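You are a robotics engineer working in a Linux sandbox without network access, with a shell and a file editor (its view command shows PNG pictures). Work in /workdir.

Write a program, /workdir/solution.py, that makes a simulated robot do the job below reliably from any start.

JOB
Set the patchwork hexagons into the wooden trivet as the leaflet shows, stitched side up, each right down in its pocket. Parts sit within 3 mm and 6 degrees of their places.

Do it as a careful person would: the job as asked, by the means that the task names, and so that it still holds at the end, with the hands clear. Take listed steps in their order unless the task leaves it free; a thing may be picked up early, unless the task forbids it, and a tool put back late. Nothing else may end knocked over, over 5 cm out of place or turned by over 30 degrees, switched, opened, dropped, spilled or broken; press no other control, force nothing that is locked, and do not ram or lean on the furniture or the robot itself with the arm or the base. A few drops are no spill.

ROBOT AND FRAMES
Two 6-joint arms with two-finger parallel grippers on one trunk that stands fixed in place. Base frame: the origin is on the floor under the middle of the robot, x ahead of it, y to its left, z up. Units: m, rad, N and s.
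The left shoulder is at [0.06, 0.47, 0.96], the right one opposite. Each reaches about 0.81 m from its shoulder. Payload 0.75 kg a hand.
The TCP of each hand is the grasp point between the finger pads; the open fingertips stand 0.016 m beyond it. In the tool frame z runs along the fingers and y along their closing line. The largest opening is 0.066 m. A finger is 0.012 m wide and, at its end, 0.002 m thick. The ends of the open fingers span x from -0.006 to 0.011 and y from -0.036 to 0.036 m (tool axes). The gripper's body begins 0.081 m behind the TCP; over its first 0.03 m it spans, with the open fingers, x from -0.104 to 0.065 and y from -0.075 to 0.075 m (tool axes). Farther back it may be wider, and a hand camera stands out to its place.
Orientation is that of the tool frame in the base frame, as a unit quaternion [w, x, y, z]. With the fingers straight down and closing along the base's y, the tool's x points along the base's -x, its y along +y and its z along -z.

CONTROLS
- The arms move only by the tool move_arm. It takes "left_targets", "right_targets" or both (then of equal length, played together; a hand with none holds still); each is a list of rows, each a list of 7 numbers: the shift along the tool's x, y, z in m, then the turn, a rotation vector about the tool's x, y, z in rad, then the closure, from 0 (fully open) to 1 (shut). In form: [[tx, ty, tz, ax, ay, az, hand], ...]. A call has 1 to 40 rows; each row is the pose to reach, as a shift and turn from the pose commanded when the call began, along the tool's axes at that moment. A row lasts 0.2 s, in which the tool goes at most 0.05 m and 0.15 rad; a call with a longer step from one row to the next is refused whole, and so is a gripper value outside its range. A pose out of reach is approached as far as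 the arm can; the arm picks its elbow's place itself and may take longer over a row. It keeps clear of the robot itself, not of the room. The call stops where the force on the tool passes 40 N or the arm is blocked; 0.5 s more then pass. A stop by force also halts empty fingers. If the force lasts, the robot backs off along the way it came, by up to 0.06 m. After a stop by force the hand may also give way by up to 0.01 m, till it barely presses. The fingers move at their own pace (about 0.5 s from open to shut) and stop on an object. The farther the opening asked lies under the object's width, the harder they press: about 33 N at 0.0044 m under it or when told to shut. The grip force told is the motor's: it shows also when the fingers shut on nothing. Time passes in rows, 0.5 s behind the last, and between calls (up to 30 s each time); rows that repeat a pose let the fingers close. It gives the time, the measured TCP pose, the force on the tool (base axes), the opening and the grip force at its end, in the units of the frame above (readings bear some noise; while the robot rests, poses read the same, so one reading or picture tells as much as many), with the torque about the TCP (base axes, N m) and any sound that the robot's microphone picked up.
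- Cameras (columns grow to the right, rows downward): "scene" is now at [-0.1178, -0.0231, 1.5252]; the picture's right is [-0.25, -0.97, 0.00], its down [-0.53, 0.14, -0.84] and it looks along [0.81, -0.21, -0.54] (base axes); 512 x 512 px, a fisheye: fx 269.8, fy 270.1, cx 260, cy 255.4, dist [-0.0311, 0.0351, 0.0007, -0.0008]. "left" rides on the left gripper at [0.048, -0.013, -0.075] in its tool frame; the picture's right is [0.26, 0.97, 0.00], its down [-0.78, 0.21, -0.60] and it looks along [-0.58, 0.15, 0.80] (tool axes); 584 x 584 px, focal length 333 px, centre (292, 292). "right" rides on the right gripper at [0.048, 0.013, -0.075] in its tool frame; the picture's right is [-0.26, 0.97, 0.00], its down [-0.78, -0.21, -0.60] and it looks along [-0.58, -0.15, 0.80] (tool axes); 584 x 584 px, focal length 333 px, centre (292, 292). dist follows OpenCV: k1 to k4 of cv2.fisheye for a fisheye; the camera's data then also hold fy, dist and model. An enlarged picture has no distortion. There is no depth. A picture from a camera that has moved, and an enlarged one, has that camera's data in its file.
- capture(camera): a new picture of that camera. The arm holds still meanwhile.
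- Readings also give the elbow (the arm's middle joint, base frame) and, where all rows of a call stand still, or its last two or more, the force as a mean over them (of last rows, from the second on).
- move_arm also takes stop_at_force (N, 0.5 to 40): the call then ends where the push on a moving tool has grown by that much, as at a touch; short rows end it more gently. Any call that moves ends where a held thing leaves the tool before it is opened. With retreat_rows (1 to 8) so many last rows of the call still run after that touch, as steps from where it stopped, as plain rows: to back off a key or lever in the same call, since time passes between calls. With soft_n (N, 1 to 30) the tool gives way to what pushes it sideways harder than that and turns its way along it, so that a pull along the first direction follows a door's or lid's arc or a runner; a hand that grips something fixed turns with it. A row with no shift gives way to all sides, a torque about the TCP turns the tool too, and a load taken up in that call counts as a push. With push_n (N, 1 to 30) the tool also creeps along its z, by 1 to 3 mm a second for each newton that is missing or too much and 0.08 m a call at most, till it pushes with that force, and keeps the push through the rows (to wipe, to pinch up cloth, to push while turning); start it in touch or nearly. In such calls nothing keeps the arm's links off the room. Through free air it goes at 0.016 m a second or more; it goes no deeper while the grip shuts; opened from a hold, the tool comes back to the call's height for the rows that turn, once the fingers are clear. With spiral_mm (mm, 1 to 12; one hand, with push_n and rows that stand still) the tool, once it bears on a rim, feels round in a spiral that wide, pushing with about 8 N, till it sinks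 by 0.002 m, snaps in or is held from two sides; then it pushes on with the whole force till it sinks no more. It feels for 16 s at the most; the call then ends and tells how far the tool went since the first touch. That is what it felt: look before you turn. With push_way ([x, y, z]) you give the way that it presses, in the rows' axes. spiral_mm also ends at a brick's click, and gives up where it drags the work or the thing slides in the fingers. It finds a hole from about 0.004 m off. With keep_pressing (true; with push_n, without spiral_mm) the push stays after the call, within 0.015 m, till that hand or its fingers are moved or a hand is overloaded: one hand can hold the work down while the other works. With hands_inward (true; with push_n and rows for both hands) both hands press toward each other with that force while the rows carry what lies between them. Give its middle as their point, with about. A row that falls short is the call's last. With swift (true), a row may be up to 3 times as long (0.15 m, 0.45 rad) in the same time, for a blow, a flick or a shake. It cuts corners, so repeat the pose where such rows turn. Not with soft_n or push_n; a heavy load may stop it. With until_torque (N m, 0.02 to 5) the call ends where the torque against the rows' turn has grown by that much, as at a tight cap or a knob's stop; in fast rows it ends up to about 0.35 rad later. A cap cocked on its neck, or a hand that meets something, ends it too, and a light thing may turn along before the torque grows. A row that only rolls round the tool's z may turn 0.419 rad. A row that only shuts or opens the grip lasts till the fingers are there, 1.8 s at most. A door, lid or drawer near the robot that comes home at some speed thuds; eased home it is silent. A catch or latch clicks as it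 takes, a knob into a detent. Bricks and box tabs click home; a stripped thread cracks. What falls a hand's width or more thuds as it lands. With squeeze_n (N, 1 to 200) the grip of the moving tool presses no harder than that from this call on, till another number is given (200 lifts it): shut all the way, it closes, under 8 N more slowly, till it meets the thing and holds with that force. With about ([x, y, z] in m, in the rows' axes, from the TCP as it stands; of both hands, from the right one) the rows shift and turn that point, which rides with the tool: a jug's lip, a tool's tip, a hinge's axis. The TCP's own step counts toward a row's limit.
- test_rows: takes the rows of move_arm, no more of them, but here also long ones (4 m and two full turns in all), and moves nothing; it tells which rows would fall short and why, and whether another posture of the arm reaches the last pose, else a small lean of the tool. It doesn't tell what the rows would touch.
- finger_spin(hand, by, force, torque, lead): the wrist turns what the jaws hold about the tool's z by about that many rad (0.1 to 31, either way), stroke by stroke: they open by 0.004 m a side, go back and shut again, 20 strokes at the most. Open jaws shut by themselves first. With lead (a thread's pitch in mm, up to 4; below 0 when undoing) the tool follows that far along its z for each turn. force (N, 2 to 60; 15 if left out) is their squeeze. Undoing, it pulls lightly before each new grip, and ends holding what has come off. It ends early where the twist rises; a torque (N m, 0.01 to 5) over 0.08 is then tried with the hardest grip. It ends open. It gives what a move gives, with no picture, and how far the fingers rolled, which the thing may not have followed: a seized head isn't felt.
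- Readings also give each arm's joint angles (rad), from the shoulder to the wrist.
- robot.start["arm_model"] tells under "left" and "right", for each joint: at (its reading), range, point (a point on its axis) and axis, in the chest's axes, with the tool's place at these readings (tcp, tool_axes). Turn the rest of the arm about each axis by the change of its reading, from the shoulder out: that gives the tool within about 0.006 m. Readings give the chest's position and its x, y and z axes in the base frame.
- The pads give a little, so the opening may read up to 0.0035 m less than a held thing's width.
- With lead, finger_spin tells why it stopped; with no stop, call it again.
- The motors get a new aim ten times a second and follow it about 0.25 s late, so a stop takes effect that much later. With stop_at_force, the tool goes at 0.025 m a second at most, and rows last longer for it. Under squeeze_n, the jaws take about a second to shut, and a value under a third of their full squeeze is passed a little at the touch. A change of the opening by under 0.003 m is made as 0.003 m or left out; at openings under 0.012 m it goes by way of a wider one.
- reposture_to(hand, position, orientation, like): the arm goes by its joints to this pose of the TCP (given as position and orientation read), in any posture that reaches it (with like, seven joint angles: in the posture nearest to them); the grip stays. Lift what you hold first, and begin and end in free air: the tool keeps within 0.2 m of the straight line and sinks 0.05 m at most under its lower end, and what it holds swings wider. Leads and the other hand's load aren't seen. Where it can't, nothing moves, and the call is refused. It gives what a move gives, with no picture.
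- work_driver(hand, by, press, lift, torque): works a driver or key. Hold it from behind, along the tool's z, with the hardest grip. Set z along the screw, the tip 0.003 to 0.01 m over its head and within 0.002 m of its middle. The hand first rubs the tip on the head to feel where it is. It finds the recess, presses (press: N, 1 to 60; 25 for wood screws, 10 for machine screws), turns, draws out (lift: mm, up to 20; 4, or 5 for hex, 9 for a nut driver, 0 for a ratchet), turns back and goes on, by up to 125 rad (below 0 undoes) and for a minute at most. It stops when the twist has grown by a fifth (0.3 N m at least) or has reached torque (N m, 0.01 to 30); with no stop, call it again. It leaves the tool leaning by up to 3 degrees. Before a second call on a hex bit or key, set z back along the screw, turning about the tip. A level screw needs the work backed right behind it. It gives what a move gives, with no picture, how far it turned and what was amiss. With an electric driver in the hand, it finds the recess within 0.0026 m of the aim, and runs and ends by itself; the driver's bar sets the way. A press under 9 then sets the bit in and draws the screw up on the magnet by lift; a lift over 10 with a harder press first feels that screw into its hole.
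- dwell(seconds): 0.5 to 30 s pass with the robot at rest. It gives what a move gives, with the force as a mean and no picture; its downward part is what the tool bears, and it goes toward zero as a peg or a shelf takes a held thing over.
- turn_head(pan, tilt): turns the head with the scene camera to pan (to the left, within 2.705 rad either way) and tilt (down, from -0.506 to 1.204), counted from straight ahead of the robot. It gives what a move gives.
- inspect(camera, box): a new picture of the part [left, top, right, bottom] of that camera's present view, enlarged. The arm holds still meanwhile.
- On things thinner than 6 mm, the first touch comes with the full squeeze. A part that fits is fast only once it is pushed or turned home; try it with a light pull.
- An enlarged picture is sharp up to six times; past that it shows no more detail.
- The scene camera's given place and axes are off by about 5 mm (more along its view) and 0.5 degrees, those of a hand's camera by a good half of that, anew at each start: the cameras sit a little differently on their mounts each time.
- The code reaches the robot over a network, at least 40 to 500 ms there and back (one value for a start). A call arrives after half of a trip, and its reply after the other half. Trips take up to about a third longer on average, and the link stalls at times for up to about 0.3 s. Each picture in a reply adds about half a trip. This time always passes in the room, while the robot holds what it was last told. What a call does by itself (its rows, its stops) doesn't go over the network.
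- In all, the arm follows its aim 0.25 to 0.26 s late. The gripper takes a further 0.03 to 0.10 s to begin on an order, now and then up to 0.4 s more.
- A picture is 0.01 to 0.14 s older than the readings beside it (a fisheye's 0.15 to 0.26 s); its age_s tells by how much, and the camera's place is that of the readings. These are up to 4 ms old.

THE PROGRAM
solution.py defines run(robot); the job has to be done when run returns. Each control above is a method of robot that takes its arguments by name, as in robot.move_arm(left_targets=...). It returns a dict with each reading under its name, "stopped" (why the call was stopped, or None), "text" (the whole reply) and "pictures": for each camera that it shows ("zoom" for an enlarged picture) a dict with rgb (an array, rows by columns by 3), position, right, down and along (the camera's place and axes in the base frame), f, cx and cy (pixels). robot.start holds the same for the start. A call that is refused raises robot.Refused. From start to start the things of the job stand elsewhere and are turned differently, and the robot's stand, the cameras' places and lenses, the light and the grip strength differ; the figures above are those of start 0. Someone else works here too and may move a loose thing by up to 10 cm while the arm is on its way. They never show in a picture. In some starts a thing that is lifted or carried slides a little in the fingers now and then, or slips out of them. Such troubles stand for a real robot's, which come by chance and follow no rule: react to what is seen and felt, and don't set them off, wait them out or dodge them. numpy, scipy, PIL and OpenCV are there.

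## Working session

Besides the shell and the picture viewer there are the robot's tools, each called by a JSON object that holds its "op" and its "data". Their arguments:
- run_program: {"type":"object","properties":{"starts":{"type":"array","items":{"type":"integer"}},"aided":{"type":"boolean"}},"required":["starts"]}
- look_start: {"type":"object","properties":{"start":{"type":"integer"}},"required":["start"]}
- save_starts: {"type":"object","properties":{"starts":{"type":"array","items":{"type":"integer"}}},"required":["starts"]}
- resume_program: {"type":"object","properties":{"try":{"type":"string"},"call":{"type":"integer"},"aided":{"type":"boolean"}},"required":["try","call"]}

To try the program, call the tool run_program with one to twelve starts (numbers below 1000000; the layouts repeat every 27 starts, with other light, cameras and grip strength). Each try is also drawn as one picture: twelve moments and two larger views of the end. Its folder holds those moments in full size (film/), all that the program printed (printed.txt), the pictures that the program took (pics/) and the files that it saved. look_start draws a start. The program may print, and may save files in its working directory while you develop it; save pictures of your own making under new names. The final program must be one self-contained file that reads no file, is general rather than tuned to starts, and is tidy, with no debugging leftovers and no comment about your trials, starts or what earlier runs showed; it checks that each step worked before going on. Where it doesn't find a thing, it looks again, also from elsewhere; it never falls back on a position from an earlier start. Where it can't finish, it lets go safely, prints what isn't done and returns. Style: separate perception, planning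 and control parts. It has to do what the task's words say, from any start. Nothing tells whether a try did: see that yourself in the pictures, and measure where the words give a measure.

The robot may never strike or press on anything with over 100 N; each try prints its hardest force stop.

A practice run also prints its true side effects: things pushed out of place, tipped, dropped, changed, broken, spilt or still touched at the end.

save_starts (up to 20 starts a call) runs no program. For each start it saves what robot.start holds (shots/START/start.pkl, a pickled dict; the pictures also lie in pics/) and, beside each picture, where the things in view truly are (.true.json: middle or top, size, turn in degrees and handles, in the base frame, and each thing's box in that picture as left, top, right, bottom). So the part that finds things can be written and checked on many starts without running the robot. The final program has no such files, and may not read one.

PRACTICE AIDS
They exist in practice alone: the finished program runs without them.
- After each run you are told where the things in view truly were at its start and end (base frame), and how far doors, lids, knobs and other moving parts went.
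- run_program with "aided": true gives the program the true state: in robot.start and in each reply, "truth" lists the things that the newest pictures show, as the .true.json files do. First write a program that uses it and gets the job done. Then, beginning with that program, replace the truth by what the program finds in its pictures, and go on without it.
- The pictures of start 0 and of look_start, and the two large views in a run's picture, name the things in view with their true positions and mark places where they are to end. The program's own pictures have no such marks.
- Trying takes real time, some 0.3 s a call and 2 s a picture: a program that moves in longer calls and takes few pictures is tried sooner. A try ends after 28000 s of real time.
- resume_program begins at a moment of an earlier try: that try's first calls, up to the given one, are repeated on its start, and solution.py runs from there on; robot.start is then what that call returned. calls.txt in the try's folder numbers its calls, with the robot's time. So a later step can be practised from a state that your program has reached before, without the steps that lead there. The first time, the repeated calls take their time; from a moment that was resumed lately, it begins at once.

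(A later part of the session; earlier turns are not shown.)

View /workdir/stitch043.png

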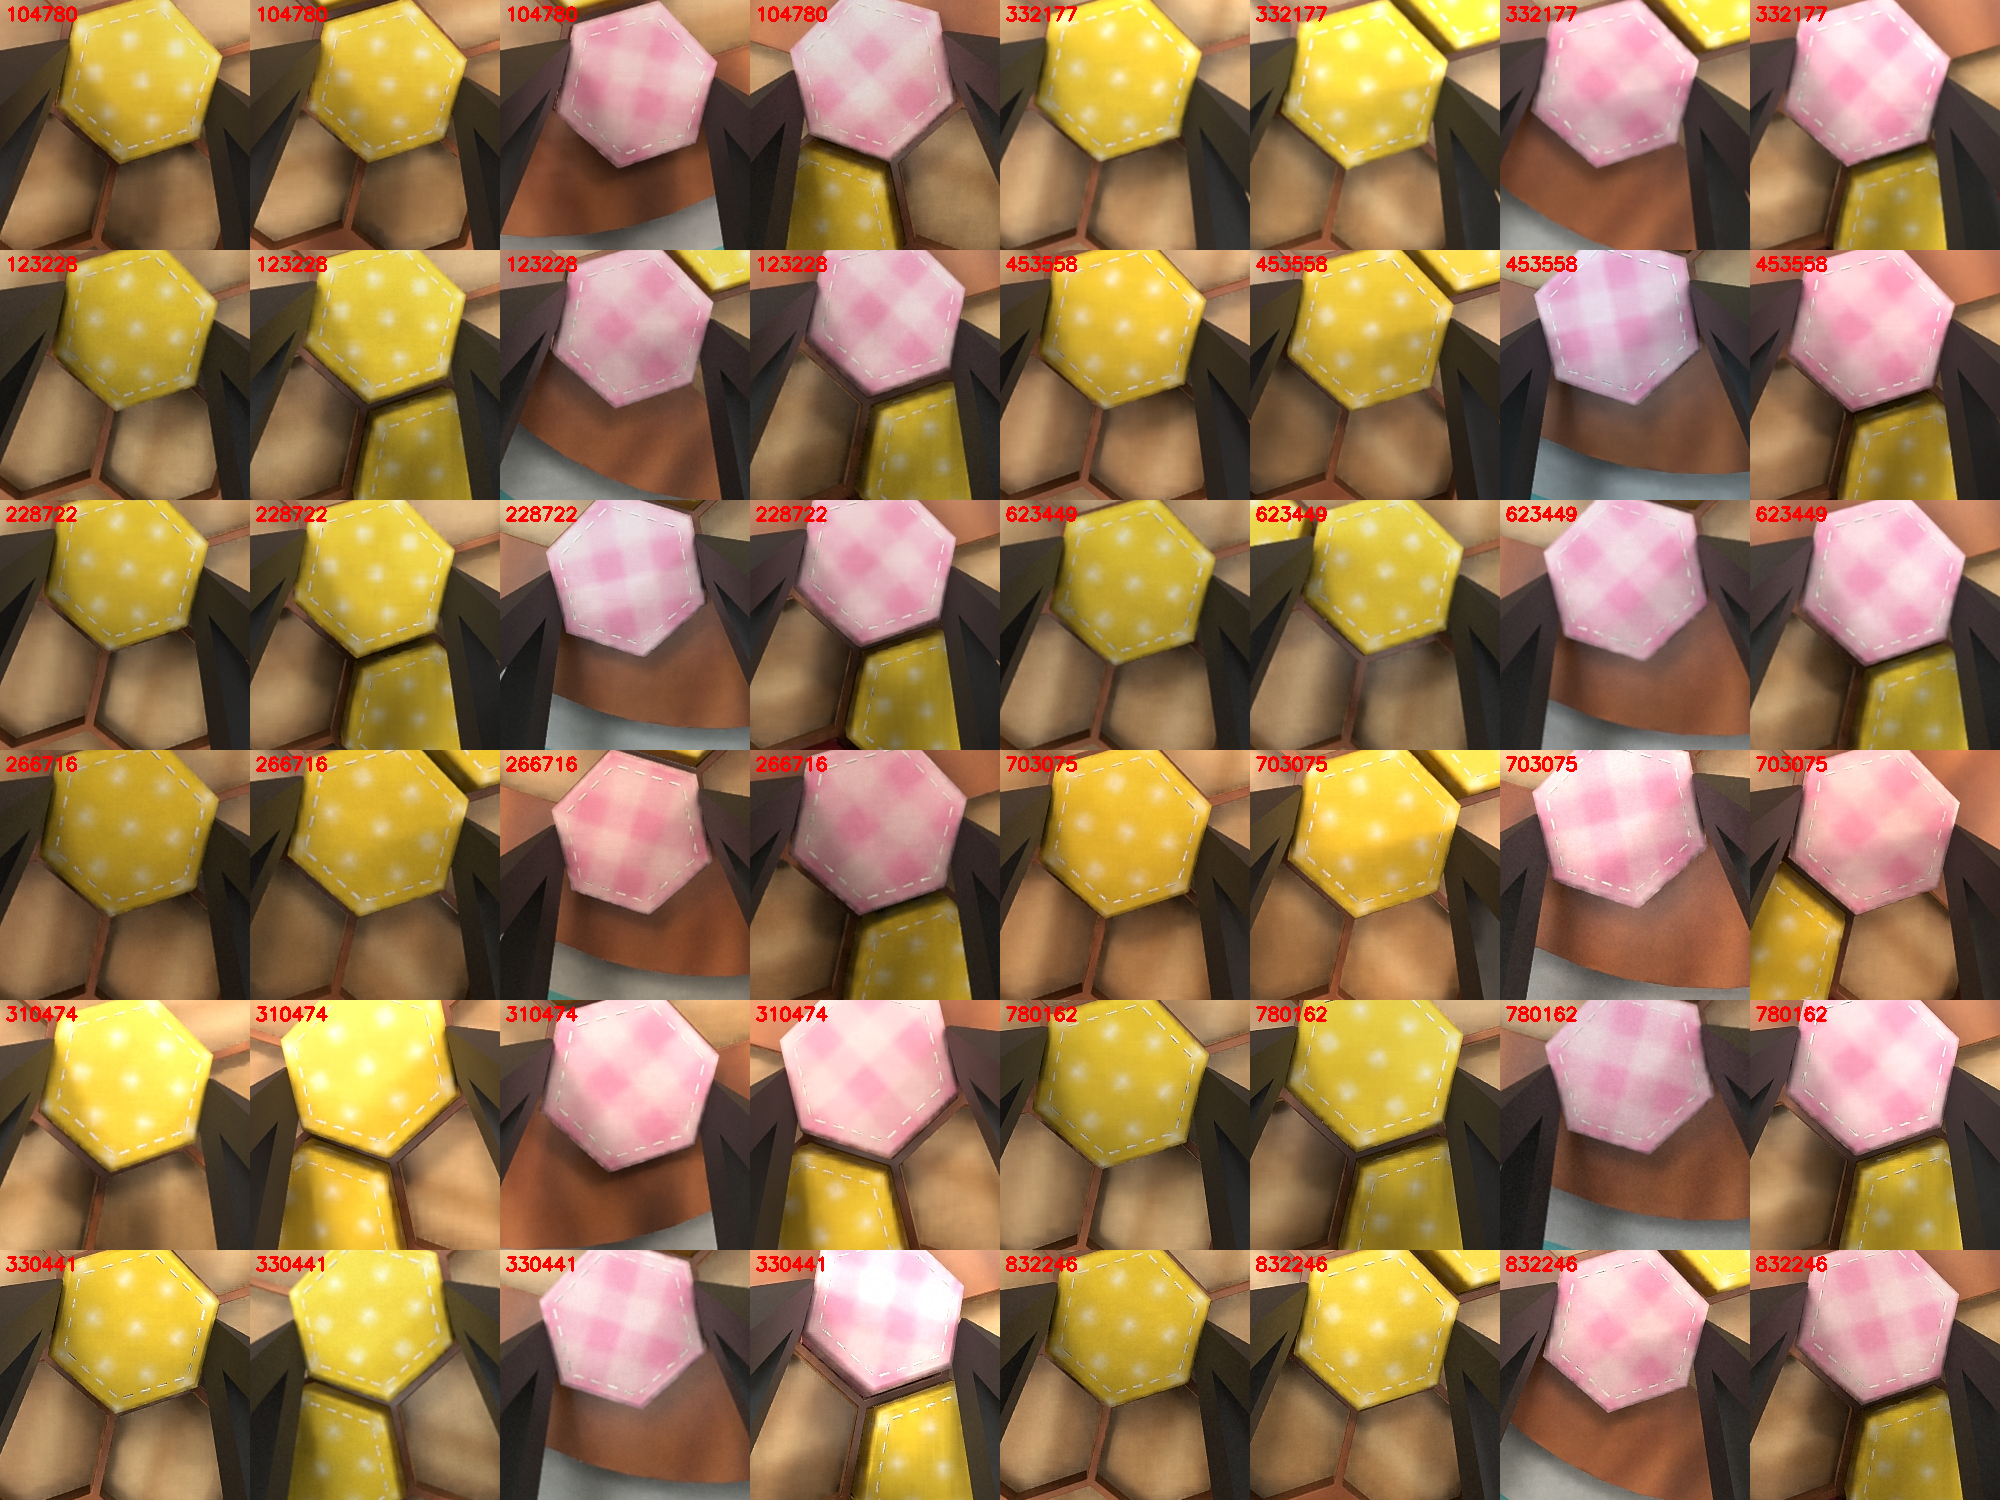

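View /workdir/extra043a.png

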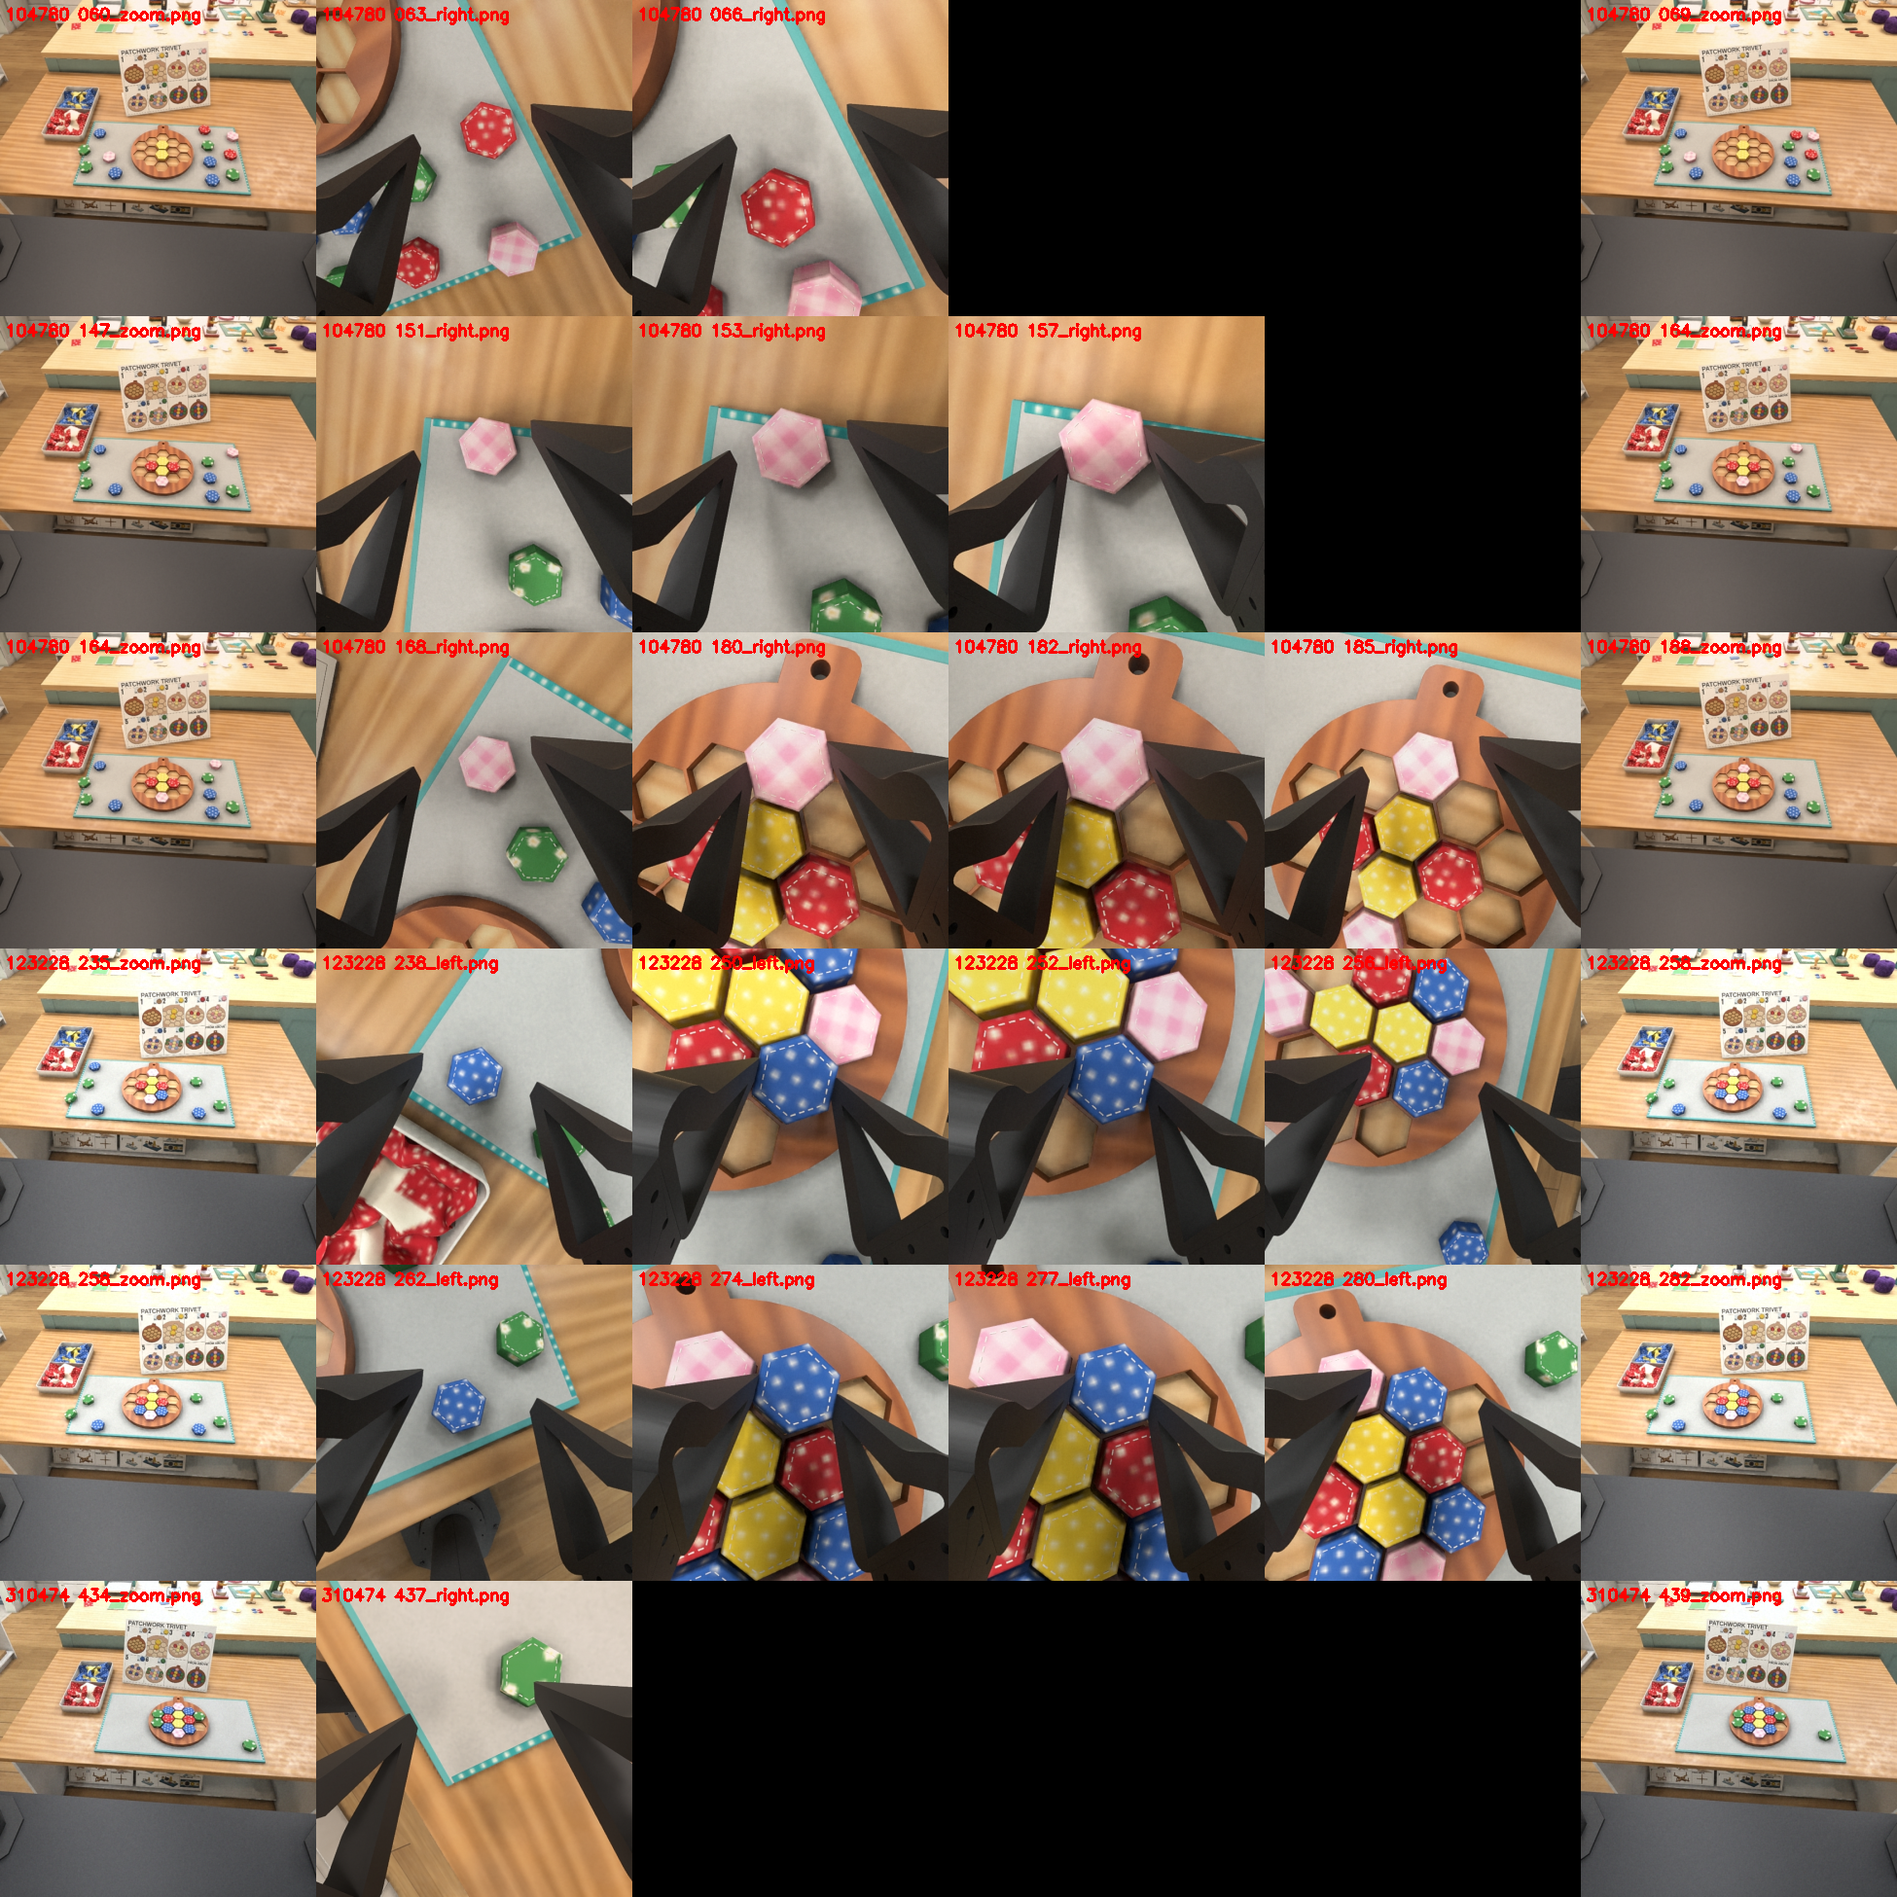

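View /workdir/extra043b.png

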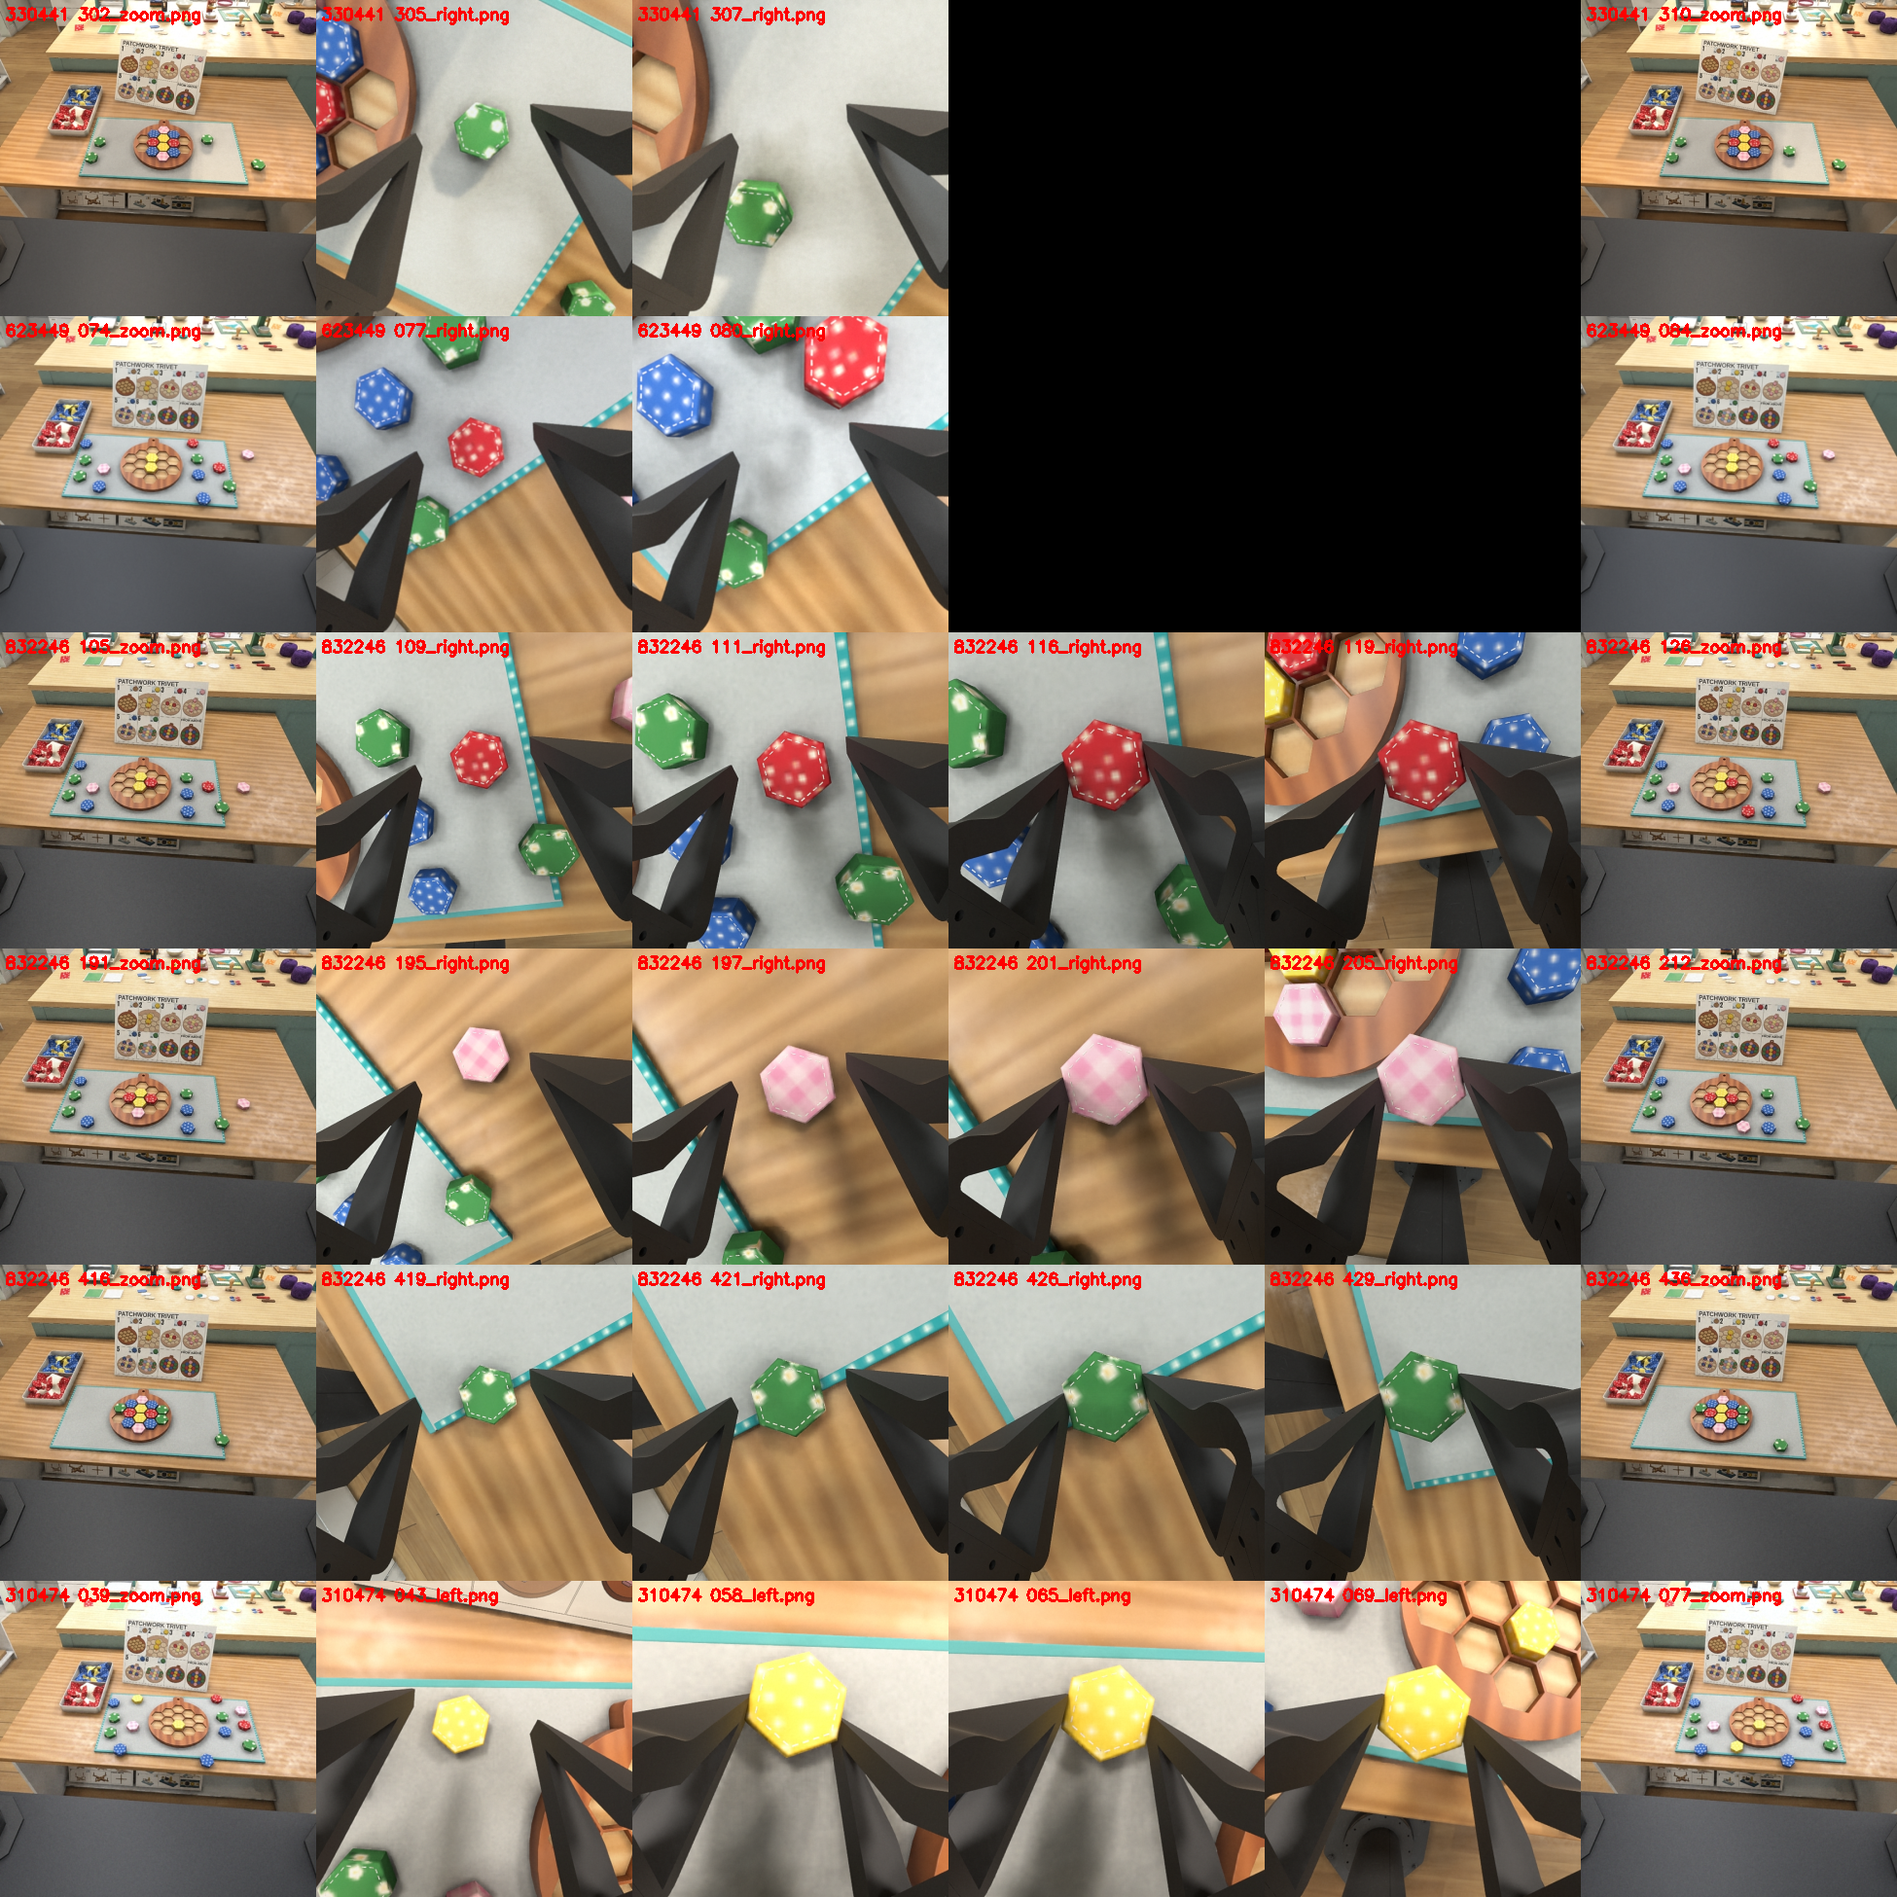

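```bash
cd /workdir && cat > meas.py <<'E'
import numpy as np,sys
# rows: start | trivet x y turn | colour x y turn ...
P=0.0502
def places():
    h=P*np.sqrt(3)/2
    o={'y':[(-.5,0),(.5,0)],'p':[(-1.5,0),(1.5,0)],'r':[(0,1),(0,-1)],'b':[(a,b) for a in(-1,1) for b in(-1,1)],'g':[(a,b) for a in(-.5,.5) for b in(-2,2)]}
    return {c:np.array([(a*P-0.013,b*h) for a,b in v]) for c,v in o.items()}
for line in open(sys.argv[1]):
    if not line.strip(): continue
    s,t,rest=line.split('|'); tx,ty,ta=map(float,t.split())
    a=np.radians(ta+90); R=np.array([[np.cos(a),-np.sin(a)],[np.sin(a),np.cos(a)]])
    v=np.array(rest.split(),float).reshape(14,3); cols='yyrrppbbbbgggg'
    pl=places(); E=[];A=[];used=set()
    for c,(x,y,an) in zip(cols,v):
        d=np.linalg.norm(pl[c]@R.T+[tx/1e3,ty/1e3]-[x/1e3,y/1e3],axis=1); k=d.argmin(); used.add((c,k))
        E.append(d[k]*1e3); A.append(abs((an-ta+30)%60-30))
    print(s,len(used),'pockets; worst %.1f mm, %.0f deg'%(max(E),max(A)))
E
cat > t043.txt <<'E'
623449|523 47 -90|535 48 89 485 48 -30 510 5 150 511 91 30 435 49 149 585 47 29 460 92 149 559 4 -90 561 91 150 460 5 150 536 134 149 484 -39 30 485 135 150 534 -39 89
104780|524 -1 -90|486 -1 90 536 -1 90 511 42 150 511 -44 30 586 -1 -30 436 -1 150 461 43 91 460 -44 150 561 43 -90 561 -44 150 537 86 150 486 -87 150 486 86 -149 535 -87 90
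703075|473 133 -89|435 132 91 485 133 91 459 176 151 461 90 151 385 131 31 535 134 91 411 88 91 511 90 31 409 175 -29 509 177 91 483 219 91 487 46 -149 432 218 91 436 45 91
332177|532 88 -87|543 89 93 494 86 94 521 45 -147 516 131 153 594 92 33 443 83 93 566 134 93 471 41 93 571 47 93 466 128 153 539 175 153 498 0 93 488 172 92 549 2 153
832246|523 98 -90|535 99 90 486 98 -89 510 141 150 511 55 150 585 99 90 435 98 91 460 55 91 561 55 150 460 141 150 560 142 90 536 11 90 484 185 -90 534 185 90 486 12 90
780162|575 52 -89|537 51 91 587 52 -148 562 9 -149 561 95 151 487 51 91 637 53 31 512 8 91 511 95 31 611 96 91 612 9 151 586 139 91 538 -35 91 535 138 -29 588 -35 151
310474|581 -57 -90|543 -56 90 593 -57 150 568 -100 149 568 -14 -30 643 -57 151 493 -57 30 518 -14 -30 618 -13 150 618 -100 30 518 -100 90 543 30 149 543 -144 90 593 30 90 594 -143 90
330441|572 0 -90|534 0 91 584 0 -92 559 -43 150 559 43 150 485 0 90 634 0 150 509 -43 30 609 -44 -90 609 43 90 509 44 -90 534 87 149 584 -87 -150 585 87 150 534 -86 89
453558|521 99 -91|533 99 89 484 101 -92 507 57 149 510 143 -91 434 102 -151 584 98 29 558 55 89 460 144 -32 559 142 149 458 57 149 536 186 89 531 12 29 485 187 88 481 13 89
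123228|569 52 -91|531 53 89 581 52 89 555 10 -151 556 96 149 631 51 29 481 54 89 506 97 89 605 8 149 607 95 149 505 10 149 583 138 149 579 -35 149 532 140 -91 530 -34 149
228722|573 49 -91|535 50 89 585 49 89 559 7 -151 561 93 -31 485 51 29 635 48 30 509 7 29 511 94 149 611 92 89 609 5 149 537 137 149 584 -38 149 587 136 -32 533 -37 149
266716|521 99 -91|532 98 89 483 100 89 508 143 -151 506 56 -152 433 101 -91 582 97 29 559 142 89 557 55 -31 459 144 149 456 57 89 535 185 89 531 12 -32 484 187 -151 480 13 -151
E
python meas.py t043.txt; python -c "
import random; random.seed(4)
print([s%27 for s in [928209,144457,711279,212322,547640]])
print([random.randrange(100000,1000000) for _ in range(7)])"; ls runs | sed 's/.*start//' | sort -n | uniq | tr '\n' ' '
```

```text
623449 14 pockets; worst 2.0 mm, 1 deg
104780 14 pockets; worst 1.5 mm, 1 deg
703075 14 pockets; worst 1.9 mm, 0 deg
332177 14 pockets; worst 1.6 mm, 1 deg
832246 14 pockets; worst 1.5 mm, 1 deg
780162 14 pockets; worst 1.0 mm, 1 deg
310474 14 pockets; worst 1.3 mm, 1 deg
330441 14 pockets; worst 1.3 mm, 2 deg
453558 14 pockets; worst 1.9 mm, 1 deg
123228 14 pockets; worst 1.3 mm, 0 deg
228722 14 pockets; worst 1.3 mm, 1 deg
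266716 14 pockets; worst 1.6 mm, 1 deg
[3, 7, 18, 21, 26]
[347514, 418031, 208177, 856250, 515297, 602140, 262500]
0 1 2 3 4 5 7 8 10 12 15 17 19 23 24 28 30 32 33 36 38 40 41 43 45 47 49 54 57 58 61 62 64 66 72 75 76 79 80 1001 2003 3003 4005 5006 6007 7007 8007 9007 10007 11008 12008 13500 14338 15582 16555 17800 18935 19801 20775 21915 23052 23971 25106 26133 27268 28403 43778 71121 104780 107764 123228 144154 153486 175409 203256 228722 232980 251337 266716 277541 310474 330441 332177 360111 361782 364515 453558 480410 505068 623449 631057 655975 692959 703075 750146 780162 832246 851663 852946 922064 
```

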